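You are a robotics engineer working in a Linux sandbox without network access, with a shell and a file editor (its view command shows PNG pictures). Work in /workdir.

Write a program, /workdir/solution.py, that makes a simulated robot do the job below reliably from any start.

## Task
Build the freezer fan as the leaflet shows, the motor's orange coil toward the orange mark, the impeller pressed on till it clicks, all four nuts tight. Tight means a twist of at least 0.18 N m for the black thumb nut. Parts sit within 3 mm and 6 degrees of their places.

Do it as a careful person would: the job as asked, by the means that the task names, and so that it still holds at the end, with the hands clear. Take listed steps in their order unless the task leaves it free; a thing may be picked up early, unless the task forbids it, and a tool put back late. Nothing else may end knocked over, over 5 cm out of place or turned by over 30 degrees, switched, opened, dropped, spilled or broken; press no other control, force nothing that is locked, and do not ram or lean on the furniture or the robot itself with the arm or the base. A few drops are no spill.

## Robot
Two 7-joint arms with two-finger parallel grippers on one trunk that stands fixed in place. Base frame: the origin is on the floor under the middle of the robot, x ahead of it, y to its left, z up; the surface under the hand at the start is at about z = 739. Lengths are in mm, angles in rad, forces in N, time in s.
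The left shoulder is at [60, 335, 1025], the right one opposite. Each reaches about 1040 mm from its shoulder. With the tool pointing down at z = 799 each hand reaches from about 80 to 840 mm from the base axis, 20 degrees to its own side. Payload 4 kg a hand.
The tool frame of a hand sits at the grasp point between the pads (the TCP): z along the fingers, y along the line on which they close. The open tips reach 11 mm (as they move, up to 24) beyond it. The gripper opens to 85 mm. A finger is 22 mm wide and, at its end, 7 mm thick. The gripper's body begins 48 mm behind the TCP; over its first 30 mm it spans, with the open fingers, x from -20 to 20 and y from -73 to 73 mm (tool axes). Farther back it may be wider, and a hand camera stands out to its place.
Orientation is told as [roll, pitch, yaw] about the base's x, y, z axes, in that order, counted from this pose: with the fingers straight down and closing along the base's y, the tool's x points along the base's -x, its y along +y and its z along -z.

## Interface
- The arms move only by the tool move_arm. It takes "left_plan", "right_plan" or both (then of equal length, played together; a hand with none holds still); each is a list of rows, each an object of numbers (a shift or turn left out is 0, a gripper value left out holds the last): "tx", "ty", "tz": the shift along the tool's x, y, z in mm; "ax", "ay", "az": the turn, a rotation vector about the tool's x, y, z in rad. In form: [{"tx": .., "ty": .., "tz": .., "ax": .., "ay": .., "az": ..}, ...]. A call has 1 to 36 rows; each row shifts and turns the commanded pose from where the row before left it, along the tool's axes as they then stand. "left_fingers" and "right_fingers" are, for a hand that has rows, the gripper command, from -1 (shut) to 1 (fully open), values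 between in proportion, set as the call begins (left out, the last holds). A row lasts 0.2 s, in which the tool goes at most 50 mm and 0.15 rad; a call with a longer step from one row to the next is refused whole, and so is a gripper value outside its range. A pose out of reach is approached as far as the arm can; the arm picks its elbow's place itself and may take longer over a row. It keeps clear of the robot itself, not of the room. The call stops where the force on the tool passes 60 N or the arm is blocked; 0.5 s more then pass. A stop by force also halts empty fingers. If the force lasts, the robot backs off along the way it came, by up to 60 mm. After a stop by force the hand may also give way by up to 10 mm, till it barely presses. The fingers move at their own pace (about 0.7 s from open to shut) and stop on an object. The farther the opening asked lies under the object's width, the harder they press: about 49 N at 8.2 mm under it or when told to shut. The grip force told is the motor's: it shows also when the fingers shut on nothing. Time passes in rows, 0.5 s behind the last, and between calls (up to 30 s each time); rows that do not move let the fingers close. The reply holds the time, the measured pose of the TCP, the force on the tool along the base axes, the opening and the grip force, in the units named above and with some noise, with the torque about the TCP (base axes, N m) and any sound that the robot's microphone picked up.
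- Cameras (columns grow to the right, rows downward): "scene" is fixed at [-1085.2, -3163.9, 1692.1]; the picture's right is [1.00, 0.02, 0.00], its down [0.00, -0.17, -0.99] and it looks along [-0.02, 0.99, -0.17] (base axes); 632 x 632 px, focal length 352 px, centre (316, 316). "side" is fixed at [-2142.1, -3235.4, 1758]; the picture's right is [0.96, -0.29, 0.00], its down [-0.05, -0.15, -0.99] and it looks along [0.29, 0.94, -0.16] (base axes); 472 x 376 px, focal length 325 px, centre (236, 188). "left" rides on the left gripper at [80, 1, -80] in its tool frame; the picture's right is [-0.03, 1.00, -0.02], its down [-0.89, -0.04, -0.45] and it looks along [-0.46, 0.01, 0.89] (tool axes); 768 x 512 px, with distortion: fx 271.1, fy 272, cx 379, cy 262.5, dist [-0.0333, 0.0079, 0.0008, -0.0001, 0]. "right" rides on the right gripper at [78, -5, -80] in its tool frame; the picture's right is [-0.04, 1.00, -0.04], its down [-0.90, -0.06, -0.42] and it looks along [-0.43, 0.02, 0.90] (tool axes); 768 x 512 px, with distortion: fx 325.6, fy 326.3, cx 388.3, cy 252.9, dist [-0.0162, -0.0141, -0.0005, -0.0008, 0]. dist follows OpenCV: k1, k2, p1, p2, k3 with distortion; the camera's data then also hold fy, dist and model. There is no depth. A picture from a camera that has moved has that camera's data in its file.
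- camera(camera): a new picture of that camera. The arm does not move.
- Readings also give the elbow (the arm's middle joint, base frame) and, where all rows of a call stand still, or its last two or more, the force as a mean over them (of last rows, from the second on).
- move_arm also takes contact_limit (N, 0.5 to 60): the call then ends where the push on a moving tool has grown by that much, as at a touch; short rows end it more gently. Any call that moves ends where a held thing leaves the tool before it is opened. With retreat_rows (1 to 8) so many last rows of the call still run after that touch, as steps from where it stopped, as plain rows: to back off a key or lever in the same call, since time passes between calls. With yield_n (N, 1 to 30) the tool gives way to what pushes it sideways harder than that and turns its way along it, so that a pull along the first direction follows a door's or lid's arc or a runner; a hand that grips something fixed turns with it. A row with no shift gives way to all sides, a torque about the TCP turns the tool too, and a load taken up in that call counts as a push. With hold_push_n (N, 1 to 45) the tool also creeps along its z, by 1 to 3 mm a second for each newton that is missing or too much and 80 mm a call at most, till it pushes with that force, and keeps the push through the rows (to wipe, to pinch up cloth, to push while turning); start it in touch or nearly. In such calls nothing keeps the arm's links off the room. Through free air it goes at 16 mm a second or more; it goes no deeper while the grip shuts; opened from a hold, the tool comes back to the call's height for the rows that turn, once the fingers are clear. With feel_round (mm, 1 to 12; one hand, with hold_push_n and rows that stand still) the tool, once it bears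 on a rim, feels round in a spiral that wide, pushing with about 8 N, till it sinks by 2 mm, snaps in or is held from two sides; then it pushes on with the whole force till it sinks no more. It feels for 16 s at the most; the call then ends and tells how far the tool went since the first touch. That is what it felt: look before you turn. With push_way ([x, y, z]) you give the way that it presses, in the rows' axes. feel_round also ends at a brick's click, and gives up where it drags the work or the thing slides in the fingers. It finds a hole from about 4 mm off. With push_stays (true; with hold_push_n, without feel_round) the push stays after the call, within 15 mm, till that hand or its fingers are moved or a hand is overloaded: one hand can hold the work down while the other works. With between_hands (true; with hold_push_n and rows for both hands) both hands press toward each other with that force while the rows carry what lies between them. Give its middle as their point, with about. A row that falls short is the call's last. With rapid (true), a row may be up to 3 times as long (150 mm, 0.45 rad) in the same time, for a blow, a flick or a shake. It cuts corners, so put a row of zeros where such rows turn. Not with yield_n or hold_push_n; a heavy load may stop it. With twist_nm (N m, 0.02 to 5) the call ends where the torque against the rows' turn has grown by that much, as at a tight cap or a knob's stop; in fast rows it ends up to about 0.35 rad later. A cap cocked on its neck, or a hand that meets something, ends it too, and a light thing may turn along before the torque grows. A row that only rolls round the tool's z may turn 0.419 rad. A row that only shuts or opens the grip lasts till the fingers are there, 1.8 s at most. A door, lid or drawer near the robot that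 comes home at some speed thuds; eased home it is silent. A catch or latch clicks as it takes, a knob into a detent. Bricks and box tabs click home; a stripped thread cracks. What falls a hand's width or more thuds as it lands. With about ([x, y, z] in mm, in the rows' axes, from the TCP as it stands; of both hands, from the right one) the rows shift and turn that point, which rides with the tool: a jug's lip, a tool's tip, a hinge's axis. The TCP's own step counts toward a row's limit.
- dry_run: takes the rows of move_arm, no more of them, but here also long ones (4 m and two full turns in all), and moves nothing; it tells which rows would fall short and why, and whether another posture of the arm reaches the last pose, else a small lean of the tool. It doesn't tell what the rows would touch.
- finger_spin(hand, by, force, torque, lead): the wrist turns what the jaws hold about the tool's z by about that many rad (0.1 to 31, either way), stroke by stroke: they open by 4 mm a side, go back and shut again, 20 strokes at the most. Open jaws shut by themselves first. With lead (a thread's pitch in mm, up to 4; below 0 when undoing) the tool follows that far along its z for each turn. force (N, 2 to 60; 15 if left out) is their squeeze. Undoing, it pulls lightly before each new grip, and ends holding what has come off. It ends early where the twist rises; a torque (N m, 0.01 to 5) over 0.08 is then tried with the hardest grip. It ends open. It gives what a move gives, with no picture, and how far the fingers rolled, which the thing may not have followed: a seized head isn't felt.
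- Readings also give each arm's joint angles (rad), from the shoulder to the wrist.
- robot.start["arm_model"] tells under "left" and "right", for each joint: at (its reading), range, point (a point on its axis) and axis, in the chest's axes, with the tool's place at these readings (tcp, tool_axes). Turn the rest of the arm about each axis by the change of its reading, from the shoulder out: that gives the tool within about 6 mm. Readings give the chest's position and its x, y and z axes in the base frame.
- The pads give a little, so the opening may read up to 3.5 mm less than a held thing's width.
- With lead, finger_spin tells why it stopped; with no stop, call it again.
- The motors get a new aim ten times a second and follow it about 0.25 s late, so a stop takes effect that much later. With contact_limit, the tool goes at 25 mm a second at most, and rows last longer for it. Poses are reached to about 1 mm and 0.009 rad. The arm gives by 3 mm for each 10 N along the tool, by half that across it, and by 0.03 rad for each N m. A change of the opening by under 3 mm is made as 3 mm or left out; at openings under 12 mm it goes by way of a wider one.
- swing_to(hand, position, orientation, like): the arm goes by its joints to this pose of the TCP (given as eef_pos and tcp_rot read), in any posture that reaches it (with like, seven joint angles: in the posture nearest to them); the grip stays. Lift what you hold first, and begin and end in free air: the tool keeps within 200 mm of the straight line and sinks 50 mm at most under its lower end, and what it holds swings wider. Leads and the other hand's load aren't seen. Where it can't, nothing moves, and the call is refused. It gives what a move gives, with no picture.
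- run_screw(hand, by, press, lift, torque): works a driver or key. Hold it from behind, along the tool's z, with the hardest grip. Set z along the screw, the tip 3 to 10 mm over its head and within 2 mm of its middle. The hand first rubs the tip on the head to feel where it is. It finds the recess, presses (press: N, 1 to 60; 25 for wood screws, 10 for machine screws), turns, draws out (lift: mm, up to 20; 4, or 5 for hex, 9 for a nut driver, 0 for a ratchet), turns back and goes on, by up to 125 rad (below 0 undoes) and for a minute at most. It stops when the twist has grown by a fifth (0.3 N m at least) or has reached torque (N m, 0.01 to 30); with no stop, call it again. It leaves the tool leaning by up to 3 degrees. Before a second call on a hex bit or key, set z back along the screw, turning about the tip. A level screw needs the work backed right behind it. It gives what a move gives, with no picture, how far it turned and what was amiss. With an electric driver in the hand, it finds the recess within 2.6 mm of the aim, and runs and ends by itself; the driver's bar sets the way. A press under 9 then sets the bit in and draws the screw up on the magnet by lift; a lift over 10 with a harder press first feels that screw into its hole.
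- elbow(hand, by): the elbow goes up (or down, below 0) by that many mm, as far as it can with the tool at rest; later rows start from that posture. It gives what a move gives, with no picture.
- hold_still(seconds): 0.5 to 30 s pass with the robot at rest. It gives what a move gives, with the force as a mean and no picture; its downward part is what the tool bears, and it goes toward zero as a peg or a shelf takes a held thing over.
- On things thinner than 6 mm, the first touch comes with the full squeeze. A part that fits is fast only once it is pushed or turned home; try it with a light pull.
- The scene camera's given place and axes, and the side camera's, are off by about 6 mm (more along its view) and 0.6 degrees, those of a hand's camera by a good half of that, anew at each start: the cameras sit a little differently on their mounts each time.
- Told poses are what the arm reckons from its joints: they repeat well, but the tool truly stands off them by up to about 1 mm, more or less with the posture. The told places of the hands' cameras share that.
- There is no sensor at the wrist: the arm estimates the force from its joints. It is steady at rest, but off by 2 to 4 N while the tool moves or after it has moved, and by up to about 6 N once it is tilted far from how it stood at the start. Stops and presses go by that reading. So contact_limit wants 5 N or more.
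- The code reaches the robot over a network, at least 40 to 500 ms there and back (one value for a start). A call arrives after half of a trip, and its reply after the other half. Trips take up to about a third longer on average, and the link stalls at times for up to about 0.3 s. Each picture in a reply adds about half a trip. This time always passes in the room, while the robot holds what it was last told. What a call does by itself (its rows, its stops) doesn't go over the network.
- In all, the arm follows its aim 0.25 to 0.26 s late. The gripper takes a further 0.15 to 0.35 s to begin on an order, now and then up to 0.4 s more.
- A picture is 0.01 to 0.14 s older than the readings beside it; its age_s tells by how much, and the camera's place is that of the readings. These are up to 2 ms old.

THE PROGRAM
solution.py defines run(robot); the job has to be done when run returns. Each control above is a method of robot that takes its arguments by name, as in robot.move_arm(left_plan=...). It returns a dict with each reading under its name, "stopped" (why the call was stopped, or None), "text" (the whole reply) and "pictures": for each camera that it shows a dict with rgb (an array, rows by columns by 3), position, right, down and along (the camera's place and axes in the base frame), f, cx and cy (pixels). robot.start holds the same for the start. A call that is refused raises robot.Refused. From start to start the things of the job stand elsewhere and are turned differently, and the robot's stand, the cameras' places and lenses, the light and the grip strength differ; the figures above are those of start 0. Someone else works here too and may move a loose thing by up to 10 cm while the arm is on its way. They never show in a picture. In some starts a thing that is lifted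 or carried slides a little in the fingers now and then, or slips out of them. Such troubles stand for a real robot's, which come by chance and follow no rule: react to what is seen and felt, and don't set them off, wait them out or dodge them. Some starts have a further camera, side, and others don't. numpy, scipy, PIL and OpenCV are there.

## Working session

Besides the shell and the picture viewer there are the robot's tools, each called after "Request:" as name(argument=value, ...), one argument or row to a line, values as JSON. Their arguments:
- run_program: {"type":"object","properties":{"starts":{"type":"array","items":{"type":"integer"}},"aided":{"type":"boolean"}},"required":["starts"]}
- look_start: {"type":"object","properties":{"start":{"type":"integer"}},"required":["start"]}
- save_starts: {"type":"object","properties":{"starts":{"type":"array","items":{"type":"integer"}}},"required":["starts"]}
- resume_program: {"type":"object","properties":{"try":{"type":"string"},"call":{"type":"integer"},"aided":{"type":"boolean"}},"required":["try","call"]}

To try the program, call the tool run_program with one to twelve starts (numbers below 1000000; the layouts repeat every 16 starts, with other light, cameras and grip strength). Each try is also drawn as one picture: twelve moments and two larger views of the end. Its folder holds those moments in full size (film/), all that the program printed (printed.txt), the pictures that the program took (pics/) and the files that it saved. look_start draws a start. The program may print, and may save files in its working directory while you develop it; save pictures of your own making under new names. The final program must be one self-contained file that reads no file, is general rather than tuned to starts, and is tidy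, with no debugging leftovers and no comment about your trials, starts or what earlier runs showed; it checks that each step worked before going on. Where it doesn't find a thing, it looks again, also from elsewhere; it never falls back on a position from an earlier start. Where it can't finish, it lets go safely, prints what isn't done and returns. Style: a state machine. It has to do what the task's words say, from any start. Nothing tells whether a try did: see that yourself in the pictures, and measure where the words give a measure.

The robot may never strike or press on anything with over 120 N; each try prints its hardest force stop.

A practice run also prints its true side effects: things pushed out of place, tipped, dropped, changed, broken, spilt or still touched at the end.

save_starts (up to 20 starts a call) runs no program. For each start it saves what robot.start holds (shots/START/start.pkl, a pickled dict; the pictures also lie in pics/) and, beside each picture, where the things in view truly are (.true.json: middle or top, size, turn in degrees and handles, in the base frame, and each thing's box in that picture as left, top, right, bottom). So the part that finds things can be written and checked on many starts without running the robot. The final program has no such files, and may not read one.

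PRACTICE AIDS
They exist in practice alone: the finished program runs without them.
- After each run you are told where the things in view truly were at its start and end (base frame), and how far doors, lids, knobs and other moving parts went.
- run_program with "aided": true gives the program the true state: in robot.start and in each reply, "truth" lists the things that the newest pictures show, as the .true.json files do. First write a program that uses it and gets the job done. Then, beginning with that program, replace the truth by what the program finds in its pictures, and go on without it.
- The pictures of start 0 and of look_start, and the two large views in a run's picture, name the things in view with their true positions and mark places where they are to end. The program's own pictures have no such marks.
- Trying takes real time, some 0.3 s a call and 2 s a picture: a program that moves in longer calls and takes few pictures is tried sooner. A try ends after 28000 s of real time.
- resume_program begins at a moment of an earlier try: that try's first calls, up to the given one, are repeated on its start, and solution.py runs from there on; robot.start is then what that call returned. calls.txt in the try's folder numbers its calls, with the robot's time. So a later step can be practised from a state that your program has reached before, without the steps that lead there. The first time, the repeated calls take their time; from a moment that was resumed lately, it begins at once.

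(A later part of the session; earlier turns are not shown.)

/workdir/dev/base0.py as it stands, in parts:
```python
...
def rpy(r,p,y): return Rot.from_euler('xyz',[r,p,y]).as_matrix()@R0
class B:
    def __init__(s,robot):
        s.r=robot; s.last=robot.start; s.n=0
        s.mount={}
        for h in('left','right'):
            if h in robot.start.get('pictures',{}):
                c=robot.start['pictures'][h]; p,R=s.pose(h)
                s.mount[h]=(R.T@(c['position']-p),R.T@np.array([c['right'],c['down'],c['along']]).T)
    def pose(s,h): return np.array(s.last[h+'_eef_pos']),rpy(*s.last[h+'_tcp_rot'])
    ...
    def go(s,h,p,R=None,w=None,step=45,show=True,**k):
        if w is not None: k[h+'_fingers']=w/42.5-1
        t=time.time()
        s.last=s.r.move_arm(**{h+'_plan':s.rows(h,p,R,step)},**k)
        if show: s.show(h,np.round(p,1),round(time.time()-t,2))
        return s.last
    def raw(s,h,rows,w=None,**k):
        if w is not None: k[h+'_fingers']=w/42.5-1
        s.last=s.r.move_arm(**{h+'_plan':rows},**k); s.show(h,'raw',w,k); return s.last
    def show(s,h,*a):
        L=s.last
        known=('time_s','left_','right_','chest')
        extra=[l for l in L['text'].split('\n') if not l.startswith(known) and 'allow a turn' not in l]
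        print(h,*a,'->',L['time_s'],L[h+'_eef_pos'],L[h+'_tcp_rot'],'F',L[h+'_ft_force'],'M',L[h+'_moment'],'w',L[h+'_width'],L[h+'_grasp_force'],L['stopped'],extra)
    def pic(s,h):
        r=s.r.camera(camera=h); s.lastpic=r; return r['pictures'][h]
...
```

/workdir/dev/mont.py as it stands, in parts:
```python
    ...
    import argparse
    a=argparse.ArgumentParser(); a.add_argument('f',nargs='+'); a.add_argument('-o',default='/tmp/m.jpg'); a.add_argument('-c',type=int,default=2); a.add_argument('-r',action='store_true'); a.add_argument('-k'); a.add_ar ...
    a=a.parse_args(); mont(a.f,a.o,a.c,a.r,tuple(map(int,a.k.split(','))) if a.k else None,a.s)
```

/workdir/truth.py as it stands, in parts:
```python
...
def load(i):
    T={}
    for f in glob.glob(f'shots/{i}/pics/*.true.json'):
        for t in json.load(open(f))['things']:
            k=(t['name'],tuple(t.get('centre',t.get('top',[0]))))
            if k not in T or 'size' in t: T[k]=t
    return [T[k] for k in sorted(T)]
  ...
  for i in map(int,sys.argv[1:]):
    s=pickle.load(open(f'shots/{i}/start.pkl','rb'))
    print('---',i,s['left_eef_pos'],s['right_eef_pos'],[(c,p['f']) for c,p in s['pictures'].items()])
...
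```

```bash
cd /workdir; head -90 runs/005_start0/printed.txt | sed "s/right //; s/raw None {} //; s/None \[\]//; s/ M \[[^]]*\]//; s/{'right_fingers[^}]*}//" | cut -c1-600
```

```text
left [ 440  330 1060] 1.31 -> 2.5 [439.6, 330.7, 1061.0] [-0.005, 0.002, 1.005] F [-0.3, 0.1, -0.9] w 85.1 0.0 
[ 480 -200  900] 1.44 -> 5.1 [480.3, -200.3, 899.7] [-0.002, -0.004, -1.002] F [-0.8, 0.2, 0.9] w 85.1 0.1 
-> 6.1 [480.2, -200.4, 900.0] [0.0, -0.004, -1.0] F [-0.7, 0.1, 1.0] w 85.1 0.2 
-> 7.2 [480.2, -200.4, 900.0] [0.0, -0.004, -1.0] F [-0.8, 0.2, 0.9] w 85.1 0.1 
-> 8.2 [480.2, -200.4, 900.0] [0.0, -0.004, -1.0] F [-0.7, 0.1, 0.9] w 85.1 0.1 
still -> 9.6 [480.2, -200.4, 900.0] [0.0, -0.004, -1.0] F [-0.7, 0.0, 0.7] w 85.1 0.0 
still -> 10.9 [480.2, -200.4, 900.0] [0.0, -0.004, -1.0] F [-0.8, 0.1, 0.9] w 85.1 0.1 
still -> 12.3 [480.2, -200.4, 900.0] [0.0, -0.004, -1.0] F [-0.7, 0.1, 0.8] w 85.1 0.0 
0.3 -> 13.3 [480.2, -199.4, 900.1] [0.0, -0.004, -1.0] F [-0.6, 0.0, 0.9] w 85.1 0.2 
0.3 -> 14.4 [480.2, -199.4, 900.0] [0.0, -0.004, -1.0] F [-0.5, 0.0, 1.0] w 85.1 0.1 
0.3 -> 15.4 [479.2, -199.3, 899.8] [0.0, -0.004, -1.0] F [-0.5, 0.3, 0.4] w 85.1 0.1 
0.3 -> 16.5 [479.3, -199.3, 899.8] [0.0, -0.004, -1.0] F [-0.6, 0.4, 0.3] w 85.1 0.0 
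0.3 -> 17.5 [479.2, -198.3, 900.0] [0.0, -0.004, -1.0] F [-0.7, -0.4, 0.5] w 85.1 0.0 
0.3 -> 18.5 [479.2, -198.4, 899.9] [0.0, -0.004, -1.0] F [-0.5, -0.4, 0.4] w 85.1 0.0 
-0.3 -> 19.6 [479.2, -198.4, 899.9] [0.0, -0.004, -1.0] F [-0.6, -0.4, 0.4] w 85.1 0.1 
-0.3 -> 20.6 [479.2, -198.4, 899.9] [0.0, -0.004, -1.0] F [-0.6, -0.4, 0.4] w 85.1 0.1 
-0.3 -> 21.7 [479.2, -199.4, 899.9] [0.0, -0.004, -1.0] F [0.1, 0.2, 0.3] w 85.1 0.0 
-0.3 -> 22.7 [479.3, -199.3, 900.0] [0.0, -0.004, -1.0] F [0.1, 0.1, 0.2] w 85.1 0.1 
-0.3 -> 23.9 [480.6, -199.4, 900.2] [0.0, -0.004, -1.0] F [-0.2, 0.3, -0.4] w 85.1 0.0 
-0.3 -> 25.0 [480.4, -199.4, 900.0] [0.0, -0.004, -1.0] F [-0.1, 0.3, -0.2] w 85.1 0.1 
1 -> 26.0 [479.3, -199.4, 899.7] [0.0, -0.004, -1.0] F [0.2, -0.2, -0.7] w 85.1 0.0 
1 -> 27.1 [479.4, -198.3, 900.2] [0.0, -0.004, -1.0] F [-0.4, -0.3, -0.5] w 85.1 0.1 
-1 -> 28.1 [479.1, -199.3, 900.0] [0.0, -0.004, -1.0] F [-0.4, 0.0, -0.8] w 85.1 0.1 
-1 -> 29.1 [480.4, -199.3, 900.1] [0.0, -0.004, -1.0] F [0.0, 0.4, -0.6] w 85.1 0.1 
3 -> 30.2 [478.7, -197.2, 899.8] [0.0, -0.004, -1.0] F [0.8, 0.1, -0.4] w 85.1 0.0 
-3 -> 31.3 [480.3, -200.1, 900.1] [0.0, -0.004, -1.0] F [0.0, 0.6, -0.4] w 85.1 0.0 
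0.003 -> 32.3 [480.2, -200.1, 899.9] [0.0, -0.004, -1.0] F [-0.3, 0.6, -0.5] w 85.1 0.0 
0.003 -> 33.3 [480.2, -200.1, 900.0] [0.0, -0.004, -1.0] F [-0.1, 0.7, -0.6] w 85.1 0.0 
0.003 -> 34.4 [480.2, -200.1, 900.0] [0.0, -0.003, -1.009] F [0.1, 0.4, -0.5] w 85.1 0.0 
0.003 -> 35.4 [480.2, -200.1, 900.0] [0.0, -0.003, -1.009] F [0.0, 0.3, -0.7] w 85.1 0.0 
0.003 -> 36.5 [480.2, -200.1, 900.0] [0.0, -0.003, -1.009] F [0.0, 0.2, -0.6] w 85.1 0.0 
0.003 -> 37.5 [480.2, -200.1, 900.0] [0.0, -0.003, -1.017] F [-0.4, 0.6, -0.6] w 85.1 0.1 
-0.003 -> 38.6 [480.2, -200.1, 900.0] [0.0, -0.003, -1.017] F [-0.3, 0.6, -0.4] w 85.1 0.1 
-0.003 -> 39.6 [480.3, -200.1, 900.1] [0.0, -0.003, -1.009] F [-0.6, 0.7, 0.2] w 85.1 0.0 
-0.003 -> 40.7 [480.2, -200.1, 900.0] [0.0, -0.003, -1.009] F [-0.5, 0.7, 0.1] w 85.1 0.1 
-0.003 -> 41.7 [480.2, -200.1, 900.0] [0.0, -0.003, -1.009] F [-0.6, 0.7, 0.3] w 85.1 0.0 
-0.003 -> 42.8 [480.3, -200.1, 900.1] [0.0, -0.004, -1.0] F [-0.2, 0.3, 0.3] w 85.1 0.2 
-0.003 -> 43.8 [480.2, -200.1, 900.0] [0.0, -0.004, -1.0] F [-0.2, 0.2, 0.3] w 85.1 0.1 
0.003 -> 44.9 [480.2, -200.1, 900.1] [0.0, -0.004, -1.0] F [-0.1, 0.2, 0.3] w 85.1 0.0 
0.003 -> 45.9 [480.3, -200.0, 900.0] [-0.007, 0.002, -1.0] F [0.2, 0.5, -0.3] w 85.1 0.1 
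0.003 -> 47.0 [480.3, -200.1, 900.1] [-0.007, 0.002, -1.0] F [0.3, 0.4, -0.1] w 85.1 0.1 
0.003 -> 48.0 [480.3, -200.1, 900.1] [-0.007, 0.002, -1.0] F [0.3, 0.5, -0.1] w 85.1 0.2 
-0.003 -> 49.0 [480.3, -200.1, 900.1] [-0.007, 0.002, -1.0] F [0.3, 0.6, -0.3] w 85.1 0.0 
-0.003 -> 50.1 [480.3, -200.1, 900.1] [-0.007, 0.002, -1.0] F [0.3, 0.5, -0.1] w 85.1 0.0 
-0.003 -> 51.1 [480.3, -200.1, 900.0] [-0.007, 0.002, -1.0] F [0.2, 0.5, -0.2] w 85.1 0.1 
-0.003 -> 52.2 [480.2, -200.2, 900.1] [0.0, -0.004, -1.0] F [0.3, 0.3, 0.0] w 85.1 0.1 
[ 480 -200  880] 0.59 -> 53.2 [479.8, -199.6, 880.1] [-0.002, 0.009, -1.0] F [0.3, 0.5, 0.2] w 85.1 0.0 
[ 480 -200  880] 0.74 -> 54.3 [479.9, -200.0, 880.1] [0.002, -0.004, -1.0] F [-0.7, -0.2, 0.2] w 85.1 0.0 
[ 480 -200  880] 0.62 -> 55.3 [479.9, -200.2, 879.9] [0.002, -0.004, -1.0] F [-0.6, -0.3, 0.2] w 85.1 0.0 
[ 480 -200  880] 0.65 -> 56.4 [479.7, -200.5, 880.1] [-0.007, 0.0, -1.0] F [-0.1, 0.0, -0.2] w 85.1 0.0 
[ 480 -200  880] 0.62 -> 57.4 [481.1, -199.2, 879.6] [0.006, 0.004, -1.002] F [-0.3, -1.0, 0.4] w 85.1 0.0 
-> 58.5 [479.9, -199.2, 874.3] [0.003, 0.004, -1.0] F [0.6, 0.0, 0.4] w 85.1 0.1 
-> 59.5 [480.5, -198.9, 870.0] [0.005, 0.004, -1.0] F [-0.5, 0.1, 0.2] w 85.1 0.0 
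-> 60.5 [480.7, -198.8, 864.4] [0.005, 0.004, -1.0] F [-0.2, 0.0, 0.2] w 85.1 0.0 
-> 61.6 [480.2, -198.9, 860.1] [0.005, 0.004, -1.0] F [0.1, -1.1, 0.0] w 85.1 0.0 
-> 62.6 [480.4, -199.1, 854.7] [0.005, 0.004, -1.0] F [-1.0, 0.2, 0.6] w 85.1 0.1 
[ 480 -200  775] 0.75 -> 64.0 [480.1, -199.7, 774.7] [0.0, 0.0, -1.0] F [0.4, -0.5, -0.2] w 85.1 0.0 
-> 65.7 [480.2, -200.2, 774.8] [0.002, -0.001, -1.0] F [0.3, -0.2, -0.2] w 85.1 0.0 
raw None {'contact_limit': 6} -> 72.4 [480.5, -200.5, 750.0] [0.0, 0.0, -1.002] F [0.1, 0.4, 0.1] w 85.1 0.1 stopped in row 29 (right hand): the force on the tool changed by as much as was asked; the commanded pose now lies on the row's line, as far along as the tool got ["stopped in row 29 (right hand): the force on the tool changed by as much as was asked; the commanded pose now lies on the row's line, as far along as the tool got"]
still -> 73.7 [480.5, -200.5, 750.1] [0.0, -0.001, -1.002] F [-0.1, 0.5, -0.2] w 85.1 0.0 
[ 480 -200  775] 0.86 -> 75.3 [479.6, -199.8, 775.1] [0.0, 0.0, -1.002] F [0.1, 1.0, -0.7] w 70.3 0.0 
-> 76.9 [479.5, -199.9, 775.0] [0.0, -0.001, -1.002] F [0.0, 1.2, -0.5] w 70.3 0.0 
raw None {'contact_limit': 6} -> 82.5 [479.7, -200.0, 755.5] [0.0, 0.0, -1.002] F [-0.9, 0.0, 0.3] w 70.3 0.4 stopped in row 24 (right hand): the force on the tool changed by as much as was asked; the commanded pose now lies on the row's line, as far along as the tool got ["stopped in row 24 (right hand): the force on the tool changed by as much as was asked; the commanded pose now lies on the row's line, as far along as the tool got"]
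still -> 83.9 [479.7, -200.0, 755.5] [0.0, 0.0, -1.002] F [-1.1, 0.0, -0.1] w 70.3 0.9 
[ 480 -200  775] 0.86 -> 85.5 [480.3, -199.9, 774.6] [0.0, 0.0, -1.002] F [-0.8, -0.2, -0.2] w 55.1 0.1 
-> 87.1 [480.2, -200.0, 774.6] [0.0, 0.0, -1.002] F [-0.8, -0.3, -0.2] w 55.1 0.0 
raw None {'contact_limit': 6} -> 92.0 [479.7, -199.9, 759.2] [0.0, 0.0, -1.002] F [-1.0, -0.3, -0.2] w 55.1 0.0 stopped in row 20 (right hand): the force on the tool changed by as much as was asked; the commanded pose now lies on the row's line, as far along as the tool got ["stopped in row 20 (right hand): the force on the tool changed by as much as was asked; the commanded pose now lies on the row's line, as far along as the tool got"]
still -> 93.3 [479.9, -199.8, 759.2] [0.0, 0.0, -1.002] F [-0.9, -0.2, -0.4] w 55.1 0.0 
[ 480 -200  775] 0.91 -> 94.8 [479.6, -199.7, 775.1] [0.0, 0.0, -0.993] F [-0.3, 0.4, -0.7] w 40.3 0.1 
-> 96.5 [479.6, -199.7, 775.1] [0.0, 0.0, -0.993] F [-0.1, 0.3, -0.6] w 40.3 0.1 
raw None {'contact_limit': 6} -> 100.7 [480.6, -199.7, 761.8] [0.0, 0.0, -0.993] F [0.0, -0.6, 0.5] w 40.3 0.0 stopped in row 17 (right hand): the force on the tool changed by as much as was asked; the commanded pose now lies on the row's line, as far along as the tool got ["stopped in row 17 (right hand): the force on the tool changed by as much as was asked; the commanded pose now lies on the row's line, as far along as the tool got"]
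still -> 102.0 [480.6, -199.8, 761.8] [0.0, 0.0, -0.993] F [-0.1, -0.7, 0.1] w 40.3 0.1 
[ 480 -200  775] 0.9 -> 103.6 [479.9, -200.1, 774.9] [0.0, 0.0, -1.002] F [0.6, -0.1, -0.5] w 25.2 0.1 
-> 105.2 [479.9, -200.1, 774.9] [0.0, 0.0, -1.002] F [0.4, -0.1, -0.4] w 25.2 0.1 
raw None {'contact_limit': 6} -> 109.3 [479.9, -199.8, 763.2] [0.0, 0.0, -1.002] F [-0.7, 0.7, 0.7] w 25.2 0.1 stopped in row 16 (right hand): the force on the tool changed by as much as was asked; the commanded pose now lies on the row's line, as far along as the tool got ["stopped in row 16 (right hand): the force on the tool changed by as much as was asked; the commanded pose now lies on the row's line, as far along as the tool got"]
still -> 110.6 [479.9, -199.9, 763.2] [0.0, 0.0, -1.002] F [-1.0, 0.7, 0.4] w 25.2 0.0 
[ 480 -200  775] 0.85 -> 112.2 [479.4, -199.9, 774.9] [0.0, 0.0, -1.002] F [-0.2, -0.2, -1.4] w 10.4 0.1 
-> 113.8 [479.3, -199.9, 774.8] [0.0, 0.0, -1.002] F [-0.3, -0.3, -1.6] w 10.4 0.1 
raw None {'contact_limit': 6} -> 117.6 [480.0, -200.0, 763.6] [0.0, 0.0, -1.002] F [-0.1, 0.7, 0.7] w 10.4 0.1 stopped in row 14 (right hand): the force on the tool changed by as much as was asked; the commanded pose now lies on the row's line, as far along as the tool got ["stopped in row 14 (right hand): the force on the tool changed by as much as was asked; the commanded pose now lies on the row's line, as far along as the tool got"]
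still -> 118.9 [480.1, -200.0, 763.6] [0.0, 0.0, -1.002] F [-0.1, 0.5, 0.0] w 10.4 0.1 
[ 480 -200  775] 1.03 -> 120.5 [479.3, -199.8, 774.9] [0.0, 0.0, -1.002] F [0.2, -0.1, -2.0] w 0.0 35.0 
-> 122.1 [479.3, -199.8, 774.9] [0.0, 0.0, -1.002] F [0.2, 0.1, -1.9] w 0.0 34.5 
raw None {'contact_limit': 6} -> 125.9 [479.9, -200.0, 763.1] [0.0, 0.0, -1.002] F [-0.7, 0.1, 1.0] w 0.0 34.7 stopped in row 15 (right hand): the force on the tool changed by as much as was asked; the commanded pose now lies on the row's line, as far along as the tool got ["stopped in row 15 (right hand): the force on the tool changed by as much as was asked; the commanded pose now lies on the row's line, as far along as the tool got"]
still -> 127.3 [479.9, -200.0, 763.1] [0.0, 0.0, -1.002] F [-0.7, -0.1, 0.5] w 0.0 34.5 
[ 480 -200  900] 1.25 -> 128.9 [479.1, -199.9, 901.0] [0.002, 0.0, -0.993] F [-0.8, 0.2, 0.6] w 0.0 34.5 
{'stopped': None, 'text': 'hand would fall short: row 1 (row 1: joint 4 at its end (1 is at the shoulder); short by 145.0 mm and 0.0 rad; no clear posture reaches the last pose from here)', 'right hand would fall short': 'row 1 (row 1: joint 4 at its end (1 is at the shoulder); short by 145.0 mm and 0.0 rad; no clear posture reaches the last pose from here)', 'truth': [{'name': 'fan base plate', 'centre': [625.0, -153.0, 795.0], 'size': [155.0, 155.0, 110.0], 'yaw': -139.0, 'tilt': 0, 'foot_top_z': [739.0, 850.0]}, {'name': 'motor cushion', 'centre': [501.0, 60.0, 755.0], 'size': [60.0, 48.0, 
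time_s: 133.2
left_eef_pos: [440.0, 330.0, 1060.6]
left_tcp_rot: [-0.005, 0.002, 1.002]
left_ft_force: [-1.2, 1.1, 0.4]
```

```bash
cd /workdir; cat > dev/cam0.py <<'E'
import numpy as np, cv2, json, pickle
from PIL import Image
def loadpic(f):
    d=json.load(open(f[:-4]+'.json')); d={k:(np.array(v) if isinstance(v,list) else v) for k,v in d.items()}
    d['rgb']=np.array(Image.open(f).convert('RGB')); return d
def proj(c,P):
    R=np.array([c['right'],c['down'],c['along']]); q=(P-c['position'])@R.T
    x=q[...,0]/q[...,2];y=q[...,1]/q[...,2]; k1,k2,p1,p2,k3=c.get('dist',[0]*5); r2=x*x+y*y
    g=1+r2*(k1+r2*(k2+r2*k3))
    u=(x*g+2*p1*x*y+p2*(r2+2*x*x))*c['f']+c['cx']; v=(y*g+p1*(r2+2*y*y)+2*p2*x*y)*c.get('fy',c['f'])+c['cy']
    bad=(q[...,2]<1)|(1+3*k1*r2+5*k2*r2*r2<0.3)
    return np.stack([np.where(bad,-9,u),np.where(bad,-9,v)],-1)
E
python3 - <<'E'
import sys; sys.path.insert(0,'dev')
from cam0 import *
import glob,truth
from scipy.spatial.transform import Rotation as Rot
for d in sorted(glob.glob('shots/*'),key=lambda s:int(s[6:]))[:22]:
    s=pickle.load(open(d+'/start.pkl','rb'))
    for h in('left','right'):
        c=s['pictures'][h]; R=Rot.from_euler('xyz',s[h+'_tcp_rot']).as_matrix()@np.diag([-1,1,-1])
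        print(d[6:],h[0],c.get('model'),c['f'],c.get('dist'),np.round(R.T@(c['position']-s[h+'_eef_pos'])),np.round(R.T@c['along'],2),np.round(s[h+'_joint angles'],1))
T=[]
for i in range(16):
    s=pickle.load(open(f'shots/{i}/start.pkl','rb'))
    xs=np.arange(1000,150,-2.5); ys=np.arange(650,-650,-2.5)
    X,Y=np.meshgrid(xs,ys,indexing='ij'); pl=[t for t in truth.load(i) if 'plate' in t['name']][0]
    P=np.stack([X,Y,X*0+pl['foot_top_z'][0]+6],-1); o=[]
    for h in('left','right'):
        c=s['pictures'][h]; uv=proj(c,P).astype(np.float32); o.append(cv2.remap(c['rgb'],uv[...,0],uv[...,1],cv2.INTER_LINEAR))
    im=np.where((Y>pl['centre'][1]+90)[...,None],o[0],o[1]).copy()
    for sy in(335,-335):
        for r in(605,725): cv2.circle(im,(int((650-sy)/2.5),int((1000-60)/2.5)),int(r/2.5),(255,0,0) if r>700 else (0,0,255),1)
    cv2.putText(im,str(i),(5,20),0,.7,(255,0,255),2)
    T.append(im)
Image.fromarray(np.vstack([np.hstack(T[k:k+4]) for k in range(0,16,4)])).save('/tmp/m.jpg',quality=90)
E
```

```text
0 l radial 271.1 [-0.0333  0.0079  0.0008 -0.0001  0.    ] [ 80.   2. -79.] [-0.46  0.01  0.89] [ 0.1  0.3 -0.6  1.4  0.2  1.4  2.5]
0 r radial 325.6 [-0.0162 -0.0141 -0.0005 -0.0008  0.    ] [ 77.  -4. -80.] [-0.43  0.02  0.9 ] [-0.5  0.4 -1.2  1.5  0.3  1.5  2.4]
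1 l radial 323.7 [ 0.0288 -0.0263  0.0005 -0.0009  0.    ] [ 81.   6. -80.] [-0.45 -0.03  0.89] [-0.3  0.3 -1.   1.4  0.3  1.5  2.5]
1 r radial 231.7 [-0.0188  0.0144  0.0018  0.0006  0.    ] [ 78.   1. -85.] [-0.42  0.02  0.91] [-0.1  0.3 -0.7  1.5  0.2  1.4  2.6]
2 l radial 263.2 [-0.001  -0.0005 -0.0003  0.0002  0.    ] [ 78.  -2. -82.] [-0.48 -0.    0.88] [ 0.6  0.4  1.1  1.5 -0.4  1.5 -2.6]
2 r radial 254.3 [ 0.0406 -0.0146 -0.001   0.0005  0.    ] [ 82.   4. -80.] [-0.48 -0.03  0.88] [ 0.7  0.3 -0.1  1.4  0.   1.4  2.4]
3 l radial 237.3 [ 0.0116  0.0043 -0.0006  0.0001  0.    ] [ 81.  -5. -85.] [-0.5   0.05  0.86] [-0.7  0.6 -1.3  1.6  0.6  1.4  2.5]
3 r radial 263.1 [ 0.031  -0.0134  0.0013  0.0008  0.    ] [ 78.   3. -85.] [-0.37 -0.05  0.93] [ 0.2  0.4 -0.5  1.4  0.2  1.4  2.4]
4 l radial 333.4 [ 0.0384 -0.0307  0.0007 -0.0016  0.    ] [ 81.  -3. -82.] [-0.49  0.07  0.87] [-0.   0.1 -0.4  1.5  0.1  1.5  2.8]
4 r radial 234.3 [ 0.0383 -0.0084 -0.0003  0.001   0.    ] [ 82.  -4. -80.] [-0.45  0.06  0.89] [ 0.6  0.2 -0.   1.4  0.   1.6  2.5]
5 l radial 240.4 [-0.0022 -0.0034  0.001  -0.0002  0.    ] [ 79.  -0. -80.] [-0.46 -0.03  0.89] [ 0.4  0.3  0.9  1.4 -0.2  1.6 -2.7]
5 r radial 263.7 [ 0.0028 -0.0075 -0.0002 -0.0003  0.    ] [ 75.  -1. -85.] [-0.36 -0.03  0.93] [ 0.7  0.3 -0.1  1.5  0.   1.3  2.3]
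6 l radial 255.3 [-0.0006 -0.0057  0.0016 -0.0004  0.    ] [ 83.  -1. -80.] [-0.35  0.05  0.93] [ 0.6  0.4  1.1  1.5 -0.4  1.5 -2.6]
6 r radial 241.8 [ 0.0147 -0.0035  0.0021  0.001   0.    ] [ 75.   2. -84.] [-0.45 -0.05  0.89] [ 0.1  0.4 -0.6  1.5  0.2  1.3  2.4]
7 l radial 227.7 [-0.0214  0.0121 -0.001   0.0016  0.    ] [ 84.   2. -82.] [-0.48  0.02  0.88] [ 0.3  0.5  1.   1.3 -0.4  1.5 -2.5]
7 r radial 212.9 [-0.0219  0.0114  0.0006 -0.001   0.    ] [ 80.   2. -86.] [-0.45  0.    0.89] [ 0.8  0.3 -0.   1.4  0.   1.5  2.4]
8 l radial 251.4 [-0.0084  0.0072  0.0005  0.      0.    ] [ 82.   5. -81.] [-0.49 -0.05  0.87] [-0.5  0.5 -1.2  1.4  0.5  1.5  2.5]
8 r radial 226.5 [-0.0069  0.014   0.001  -0.0004  0.    ] [ 76.   4. -82.] [-0.38 -0.01  0.93] [-0.1  0.5 -0.8  1.3  0.4  1.4  2.5]
9 l radial 241.8 [0.0112 0.0059 0.0012 0.0004 0.    ] [ 83.  -2. -79.] [-0.4  -0.03  0.92] [-0.8  0.5 -1.6  1.5  0.5  1.6  2.3]
9 r radial 220.2 [ 0.0018  0.0033  0.0006 -0.0014  0.    ] [ 81.   5. -86.] [-0.48  0.06  0.88] [-0.   0.3 -0.7  1.3  0.2  1.6  2.5]
10 l radial 296.9 [-0.0368 -0.0037  0.0012  0.      0.    ] [ 76.  -3. -81.] [-0.44  0.02  0.9 ] [ 0.6  0.3  1.1  1.5 -0.3  1.5 -2.7]
10 r radial 229.8 [-0.0249  0.006   0.0009 -0.0014  0.    ] [ 82.   1. -81.] [-0.42 -0.05  0.91] [ 0.3  0.4 -0.4  1.2  0.1  1.6  2.5]
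11 l radial 276.9 [-0.0036 -0.0052 -0.0004  0.0016  0.    ] [ 83.  -4. -82.] [-0.45  0.06  0.89] [ 0.1  0.5  0.8  1.3 -0.3  1.4 -2.5]
11 r radial 219.6 [-0.0161  0.0151  0.0004 -0.0014  0.    ] [ 78.   8. -87.] [-0.37  0.04  0.93] [ 0.7  0.3 -0.   1.4  0.   1.5  2.4]
12 l radial 298.0 [ 0.0226 -0.0196  0.0001 -0.0016  0.    ] [ 77.   4. -82.] [-0.45  0.    0.89] [ 2.  -0.6  1.4  1.6  0.6  1.7  2.5]
12 r radial 236.6 [ 0.0191  0.0127  0.0011 -0.0019  0.    ] [ 75.   4. -80.] [-0.36 -0.04  0.93] [ 0.3  0.4 -0.4  1.3  0.1  1.4  2.5]
13 l radial 269.8 [-0.0327  0.0004  0.0001 -0.0008  0.    ] [ 85.  -1. -84.] [-0.42  0.01  0.91] [-0.2  0.5 -0.8  1.5  0.4  1.3  2.5]
13 r radial 233.8 [ 0.0253  0.0002 -0.0016  0.0011  0.    ] [ 80.   7. -82.] [-0.42  0.03  0.91] [-0.2  0.5 -0.9  1.4  0.4  1.4  2.5]
14 l radial 240.8 [-0.0149 -0.0005  0.0002 -0.0014  0.    ] [ 77.   3. -78.] [-0.38 -0.01  0.93] [-0.2  0.3 -0.4  1.5  0.1  1.4  2.9]
14 r radial 248.9 [ 0.04   -0.0135  0.0015 -0.0017  0.    ] [ 77.   7. -79.] [-0.36  0.05  0.93] [-0.   0.3 -0.6  1.5  0.2  1.4  2.5]
15 l radial 277.2 [ 0.0147 -0.0125 -0.0007 -0.0004  0.    ] [ 80.  -3. -81.] [-0.46 -0.03  0.89] [-0.2  0.3 -0.4  1.6  0.1  1.3  2.9]
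15 r radial 243.5 [ 0.039  -0.0129  0.0012  0.0002  0.    ] [ 82.  -1. -80.] [-0.44 -0.06  0.9 ] [ 0.   0.3 -0.7  1.4  0.2  1.4  2.5]
16 l radial 230.6 [-0.0091  0.0149  0.0005  0.0004  0.    ] [ 80.   0. -79.] [-0.47  0.04  0.88] [-0.3  0.3 -1.   1.4  0.3  1.5  2.4]
16 r radial 246.8 [-0.002   0.0179  0.0002  0.0012  0.    ] [ 80.   7. -87.] [-0.42  0.07  0.91] [-0.2  0.2 -0.7  1.4  0.2  1.6  2.6]
19 l radial 272.6 [ 0.0281 -0.012   0.0002  0.0017  0.    ] [ 76.   1. -79.] [-0.35 -0.02  0.94] [ 0.4  0.5  0.8  1.3 -0.4  1.5 -2.7]
19 r radial 247.5 [ 0.0033 -0.0059 -0.0002  0.0012  0.    ] [ 76.   0. -83.] [-0.42  0.03  0.9 ] [-0.   0.3 -0.7  1.5  0.2  1.4  2.5]
20 l radial 224.2 [-0.0034 -0.001  -0.0017 -0.0012  0.    ] [ 81.  -4. -79.] [-0.48  0.01  0.88] [-0.2  0.2 -0.6  1.5  0.1  1.6  2.7]
20 r radial 229.4 [-0.0287  0.0115  0.0007 -0.0004  0.    ] [ 74.  -1. -80.] [-0.42 -0.02  0.91] [-0.4  0.4 -1.1  1.5  0.3  1.5  2.4]
22 l radial 271.3 [-0.0222  0.0063 -0.0003 -0.0003  0.    ] [ 83.  -1. -83.] [-0.48 -0.01  0.88] [-0.7  0.5 -1.2  1.5  0.4  1.5  2.6]
22 r radial 285.0 [-0.0291 -0.004   0.0003 -0.0002  0.    ] [ 78.   6. -86.] [-0.43  0.01  0.9 ] [ 0.3  0.4 -0.4  1.2  0.1  1.6  2.5]
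24 l radial 278.2 [-0.0135 -0.0037  0.0014 -0.      0.    ] [ 84.  -4. -80.] [-0.36 -0.03  0.93] [-0.6  0.6 -1.4  1.4  0.6  1.6  2.4]
24 r radial 221.1 [ 0.0237 -0.0016  0.0009 -0.0001  0.    ] [ 81.  -2. -82.] [-0.42  0.04  0.91] [ 0.1  0.4 -0.6  1.4  0.2  1.4  2.5]
31 l radial 268.9 [-0.0198 -0.0036 -0.0012  0.0011  0.    ] [ 84.   3. -83.] [-0.43  0.07  0.9 ] [-0.1  0.3 -0.4  1.4  0.1  1.4  2.9]
31 r radial 193.7 [ 0.0418 -0.0005  0.0001 -0.0007  0.    ] [ 83.   6. -80.] [-0.42  0.06  0.91] [ 0.1  0.3 -0.6  1.3  0.2  1.6  2.5]
```

View /tmp/m.jpg

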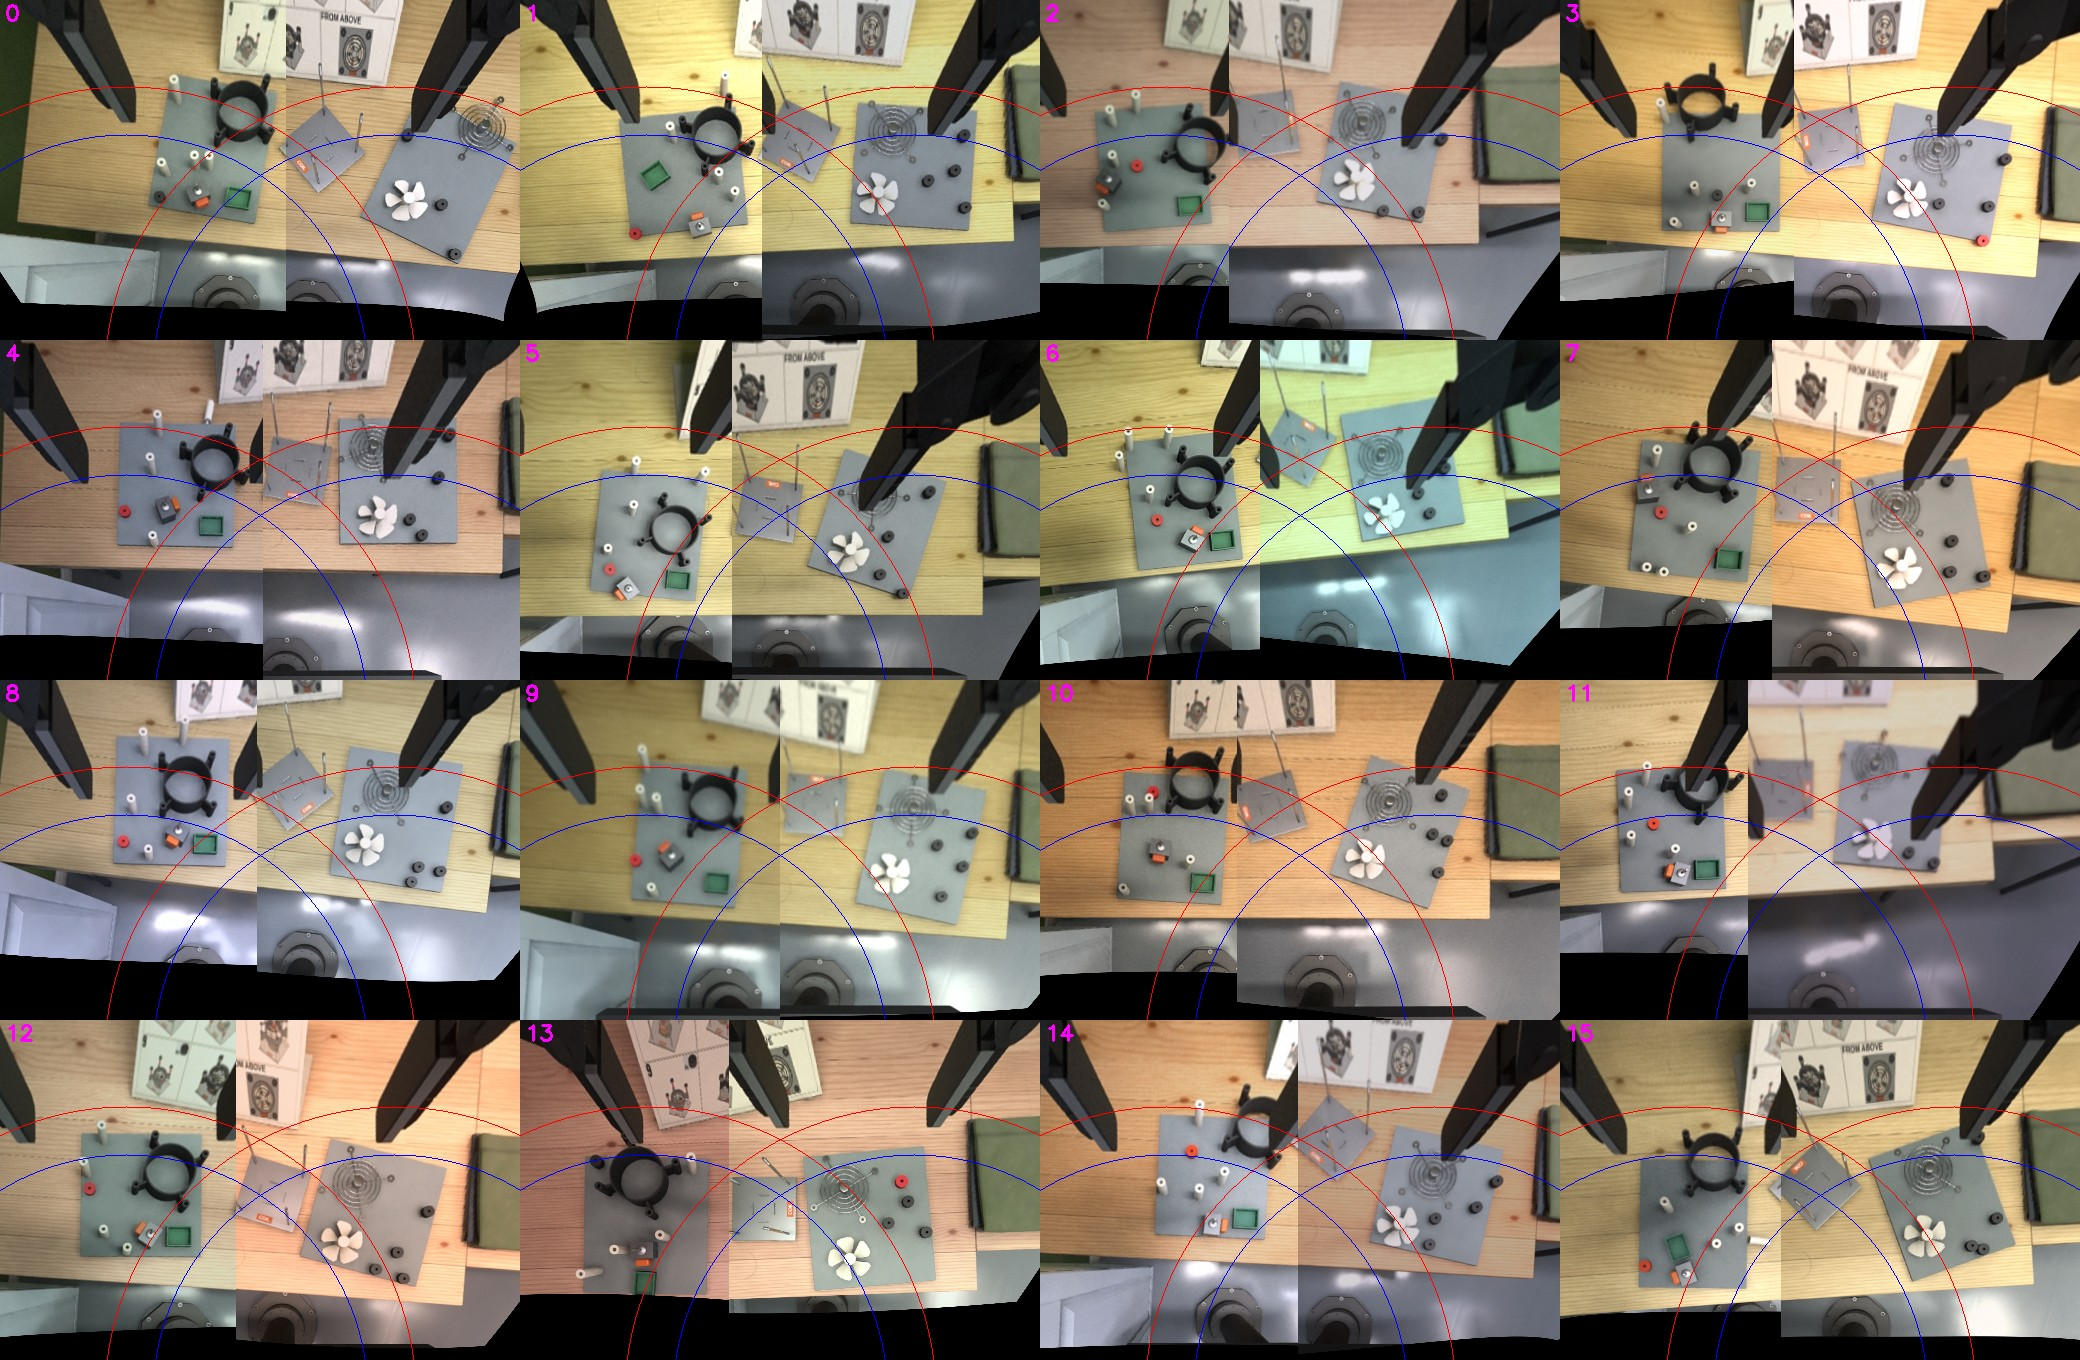

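```bash
cd /workdir; cat >> dev/base0.py <<'E'
    def turn(s,h,p,psi,lean=0.0,w=None):
        """psi: yaw relative to azimuth; lean about tool y"""
        sy=335 if h=='left' else -335
        az=lambda p:np.arctan2(p[1]-sy,p[0]-60)
        p0,Rc=s.pose(h); y0=s.last[h+'_tcp_rot'][2]; ps0=(y0-az(p0))%(2*np.pi)
        R=lambda p,ps,l:rpy(0,0,az(p)+ps)@Rot.from_rotvec([0,l,0]).as_matrix()
        if abs(psi-ps0)>2.2:
            m=(p0+p)/2; s.go(h,m,R(m,(psi+ps0)/2,0),show=False)
        s.go(h,p,R(p,psi,lean),w=w,show=False); s.raw(h,[{}])
    def shot(s,h,tag):
        c=s.pic(h); s.n+=1
        pickle.dump(dict(cam=c,read=s.last,hand=h,tag=tag,truth=s.lastpic.get('truth')),open(f'v{s.n:03d}_{tag}.pkl','wb'))
E
cat dev/base0.py > solution.py; cat >> solution.py <<'E'
def run(robot):
    b=B(robot)
    pi=np.pi
    b.last=robot.swing_to(hand='left',position=[300,335,1060],orientation=[0,0,pi/2],like=[0,0,0,1.8,0,1.3,1.57]); b.show('left'); print(b.last['left_joint angles'],b.last['left_elbow'])
    h='right'
    b.last=robot.swing_to(hand=h,position=[400,-335,1060],orientation=[0,0,-pi/2],like=[0,0,0,1.8,0,1.3,1.57]); b.show(h); print(b.last['right_joint angles'],b.last['right_elbow'])
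    for ps in (5.8,4.7,3.6,2.5,1.4,0.4):
        b.turn(h,[560,-260,900],ps); b.shot(h,'cal')
    for ps in (0.8,2.4,3.9,5.5):
        b.turn(h,[560,-260,930],ps,0.45); b.shot(h,'cal')
    k=0
    for tag,p in (('plate',[625,-153,880]),('imp',[495,-359,800]),('ringnut',[672,-382,790]),('guard',[676,-545,790]),('cush',[501,60,790]),('motor',[501,153,840]),('spacer',[555,135,830])):
        b.go(h,[*b.pose(h)[0][:2],900],show=False)
        pss=(5.5,3.9,2.4,0.8)[::1 if k%2==0 else -1];k+=1
        b.turn(h,[p[0],p[1],900],pss[0])
        for ps in pss:
            b.turn(h,p,ps); b.shot(h,tag)
    b.go(h,[*b.pose(h)[0][:2],900],show=False)
    for p,ps in (([620,40,880],0.5),([640,30,860],2.0),([640,30,860],pi),([640,30,860],4.4)):
        b.turn(h,p,ps); b.shot(h,'shroud')
    b.turn(h,[560,-100,920],5.9)
    for tag,p in (('side_motor',[440,130,830]),('side_plate',[500,-150,830]),('side_imp',[430,-359,810]),('side_guard',[590,-480,810])):
        b.turn(h,[p[0],p[1],900],5.9,0.0)
        b.turn(h,p,5.9,-0.75); b.shot(h,tag)
        b.turn(h,[p[0],p[1],900],5.9,0.0)
    R=rpy(0,0,np.radians(-139))
    b.turn(h,[625,-153,900],4.0); b.go(h,[625,-153,900],R,w=66)
    b.go(h,[625,-153,775],R); b.shot(h,'inplate')
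    b.raw(h,[{'tz':1}]*25,contact_limit=6); b.shot(h,'inplate')
    b.raw(h,[{'tz':-3.3}]); b.raw(h,[{}]*4,w=48); b.shot(h,'inplate')
    z=b.pose(h)[0][2]
    b.go(h,[570,-135,z],rpy(0,0,np.radians(-110)),step=6)
    b.go(h,[480,-115,z],rpy(0,0,np.radians(-105)),step=6)
    b.raw(h,[{}]*4,w=70); b.go(h,[480,-115,920]); b.shot(h,'moved')
    b.turn(h,[450,-150,1000],4.7)
    b.go('left',[480,130,960],rpy(0,0,0.1))
    b.go(h,[450,-120,1000],rpy(0,0,-pi)); b.go(h,[450,-120,1000],rpy(0,0,pi/2+0.3));  b.go(h,[480,-80,1050],rpy(0,-0.9,pi/2)); b.raw(h,[{}]); b.shot(h,'other')
    b.go('left',[480,130,960],rpy(0,0,pi/2));b.raw('left',[{}]*3,w=20); b.shot(h,'other')
E
```

```text
(no output)
```

Request:
run_program(
  starts=[0],
  aided=true,
)

```text
start 0: the program ran to its end; ended at 326 s after 206 calls; force stops 0; side effects: none; picture: runs/006_start0/film.png
truly, at the start (base frame, mm): fan base plate middle [625.0, -153.0, 795.0], turned -139.0 degrees; motor cushion middle [501.0, 60.0, 755.0], turned -100.0 degrees; fan motor middle [501.0, 153.0, 780.0], turned -67.0 degrees; drip ring middle [690.0, -402.0, 753.0], turned 125.0 degrees; fan shroud middle [701.0, 56.0, 766.0], turned -176.0 degrees; fan guard middle [676.0, -545.0, 756.0], turned -169.0 degrees; fan spacer middle [564.0, 235.0, 772.0], turned -42.0 degrees; fan spacer middle [580.0, 131.0, 772.0], turned -92.0 degrees; fan spacer middle [746.0, 209.0, 772.0], turned 178.0 degrees; fan spacer middle [581.0, 163.0, 772.0], turned 97.0 degrees; fan impeller middle [495.0, -359.0, 762.0], turned -63.0 degrees; black thumb nut middle [485.0, -444.0, 755.0], turned -25.0 degrees; black thumb nut middle [502.0, 250.0, 755.0], turned -61.0 degrees; black thumb nut middle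 [652.0, -361.0, 755.0], turned 131.0 degrees; black thumb nut middle [366.0, -476.0, 755.0], turned -97.0 degrees; fan motor board middle [627.0, 121.0, 744.0], turned -100.0 degrees
truly, at the end (base frame, mm): fan base plate middle [480.0, -114.0, 795.0], turned -105.0 degrees; motor cushion middle [501.0, 60.0, 755.0], turned -100.0 degrees; fan motor middle [501.0, 153.0, 780.0], turned -67.0 degrees; drip ring middle [690.0, -402.0, 753.0], turned 125.0 degrees; fan shroud middle [701.0, 56.0, 766.0], turned -176.0 degrees; fan guard middle [676.0, -545.0, 756.0], turned -169.0 degrees; fan spacer middle [564.0, 235.0, 772.0], turned -42.0 degrees; fan spacer middle [580.0, 131.0, 772.0], turned -92.0 degrees; fan spacer middle [746.0, 209.0, 772.0], turned 178.0 degrees; fan spacer middle [581.0, 163.0, 772.0], turned 97.0 degrees; fan impeller middle [495.0, -359.0, 762.0], turned -63.0 degrees; black thumb nut middle [485.0, -444.0, 755.0], turned -25.0 degrees; black thumb nut middle [502.0, 250.0, 755.0], turned -61.0 degrees; black thumb nut middle [652.0, -361.0, 755.0], turned 131.0 degrees; fan motor board middle [627.0, 121.0, 744.0], turned -100.0 degrees; cleaning cupboard first door middle [205.0, 477.0, 953.0], turned to 0.0 degrees (shut 0.0, open 95.0)
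truly, parts that move: cleaning cupboard first door turns from 0 (shut) to 95 (open) degrees: 0 at the start, 0 to 0 on the way, 0 at the end
6} -> 287.2 [625.5, -152.8, 763.3] [0.0, -0.005, -2.421] F [-1.2, -0.6, 1.4] M [0.14, -0.23, 0.06] w 66.2 0.6 stopped in row 16 (right hand): the force on the tool changed by as much as was asked; the commanded pose now lies on the row's line, as far along as the tool got ["stopped in row 16 (right hand): the force on the tool changed by as much as was asked; the commanded pose now lies on the row's line, as far along as the tool got"]
right raw None {} -> 288.8 [625.7, -153.0, 766.4] [-0.002, -0.004, -2.419] F [-0.8, -1.0, -0.3] M [0.21, -0.22, -0.06] w 66.2 0.0 None []
right raw 48 {'right_fingers': 0.12941176470588234} -> 290.9 [625.1, -153.1, 766.6] [0.0, -0.005, -2.422] F [-0.3, -0.4, -0.6] M [0.01, -0.17, -0.18] w 55.1 38.9 None []
right [ 570.  -135.   766.6] 3.72 -> 294.2 [569.8, -135.2, 766.0] [0.002, 0.0, -1.918] F [0.8, -1.0, -0.2] M [0.21, -0.41, -0.13] w 55.1 38.9 None []
right [ 480.  -115.   766.6] 4.87 -> 298.3 [480.5, -114.7, 766.2] [0.003, 0.002, -1.831] F [1.6, -2.6, -0.1] M [0.45, -0.22, -0.1] w 55.1 39.1 None []
right raw 70 {'right_fingers': 0.6470588235294117} -> 300.3 [480.3, -114.6, 766.2] [0.002, 0.002, -1.831] F [0.5, -1.6, -0.7] M [0.54, -0.02, 0.07] w 69.9 0.1 None []
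right [ 480 -115  920] 1.0 -> 302.1 [480.2, -116.1, 920.3] [0.003, 0.002, -1.829] F [-1.0, -0.3, -0.5] M [0.21, -0.07, -0.07] w 69.9 0.1 None []
right raw None {} -> 305.7 [450.2, -149.9, 1000.0] [-0.003, 0.009, -1.141] F [0.3, 0.4, -0.8] M [0.05, 0.02, -0.15] w 69.9 0.0 None []
left [480 130 960] 1.72 -> 308.8 [479.9, 129.1, 959.1] [-0.001, 0.0, 0.098] F [-1.3, 1.6, 0.4] M [-0.35, -0.26, 0.1] w 85.1 0.1 None []
right [ 450 -120 1000] 1.97 -> 312.7 [450.1, -120.0, 1000.6] [0.002, 0.0, 3.14] F [-0.4, -1.2, -1.4] M [0.21, -0.13, -0.07] w 69.9 0.2 None []
right [ 450 -120 1000] 1.45 -> 315.5 [450.5, -119.6, 999.2] [-0.004, 0.002, 1.873] F [-0.9, -0.6, -0.4] M [0.11, -0.2, -0.02] w 69.9 0.1 None []
right [ 480  -80 1050] 1.16 -> 317.8 [479.9, -80.2, 1050.1] [0.002, -0.899, 1.569] F [-0.3, -0.3, -0.9] M [0.12, -0.12, -0.27] w 69.9 0.1 None []
right raw None {} -> 318.8 [480.0, -80.1, 1049.7] [0.003, -0.901, 1.567] F [-0.3, -0.4, -0.9] M [0.13, -0.15, -0.27] w 69.9 0.0 None []
left [480 130 960] 1.71 -> 322.4 [480.0, 130.7, 960.1] [0.002, 0.0, 1.567] F [-1.8, 0.8, 0.1] M [-0.18, -0.37, 0.07] w 85.1 0.1 None []
left raw 20 {'left_fingers': -0.5294117647058824} -> 324.8 [480.0, 130.7, 960.0] [0.002, 0.0, 1.569] F [-1.7, 0.3, 0.1] M [-0.13, -0.35, 0.08] w 20.4 0.2 None []
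```

```bash
cd /workdir; d=$(ls -d runs/* | tail -1); ls $d | tr '\n' ' '; head -4 $d/printed.txt; grep -v 'None \[\]' $d/printed.txt | cut -c1-400
```

```text
calls.txt film film.png pics printed.txt solution.py v001_cal.pkl v002_cal.pkl v003_cal.pkl v004_cal.pkl v005_cal.pkl v006_cal.pkl v007_cal.pkl v008_cal.pkl v009_cal.pkl v010_cal.pkl v011_plate.pkl v012_plate.pkl v013_plate.pkl v014_plate.pkl v015_imp.pkl v016_imp.pkl v017_imp.pkl v018_imp.pkl v019_ringnut.pkl v020_ringnut.pkl v021_ringnut.pkl v022_ringnut.pkl v023_guard.pkl v024_guard.pkl v025_guard.pkl v026_guard.pkl v027_cush.pkl v028_cush.pkl v029_cush.pkl v030_cush.pkl v031_motor.pkl v032_motor.pkl v033_motor.pkl v034_motor.pkl v035_spacer.pkl v036_spacer.pkl v037_spacer.pkl v038_spacer.pkl v039_shroud.pkl v040_shroud.pkl v041_shroud.pkl v042_shroud.pkl v043_side_motor.pkl v044_side_plate.pkl v045_side_imp.pkl v046_side_guard.pkl v047_inplate.pkl v048_inplate.pkl v049_inplate.pkl v050_moved.pkl v051_other.pkl v052_other.pkl left -> 3.4 [299.8, 334.7, 1060.3] [0.0, 0.002, 1.572] F [0.1, 1.0, -0.1] M [-0.15, -0.13, 0.26] w 85.1 0.0 None []
[-0.014, -0.159, 0.01, 1.957, 0.0, 1.344, 1.593] [-7.1, 333.9, 1439.9]
right -> 7.5 [400.3, -334.8, 1060.4] [0.0, 0.0, -1.569] F [-0.4, -0.1, -1.4] M [-0.02, 0.16, -0.06] w 85.1 0.1 None []
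[-0.061, 0.084, -0.047, 1.724, 0.003, 1.332, 1.587] [95.0, -338.0, 1444.0]
[-0.014, -0.159, 0.01, 1.957, 0.0, 1.344, 1.593] [-7.1, 333.9, 1439.9]
[-0.061, 0.084, -0.047, 1.724, 0.003, 1.332, 1.587] [95.0, -338.0, 1444.0]
right raw None {'contact_limit': 6} -> 287.2 [625.5, -152.8, 763.3] [0.0, -0.005, -2.421] F [-1.2, -0.6, 1.4] M [0.14, -0.23, 0.06] w 66.2 0.6 stopped in row 16 (right hand): the force on the tool changed by as much as was asked; the commanded pose now lies on the row's line, as far along as the tool got ["stopped in row 16 (right hand): the force on the tool changed by as much as was asked; the c
```

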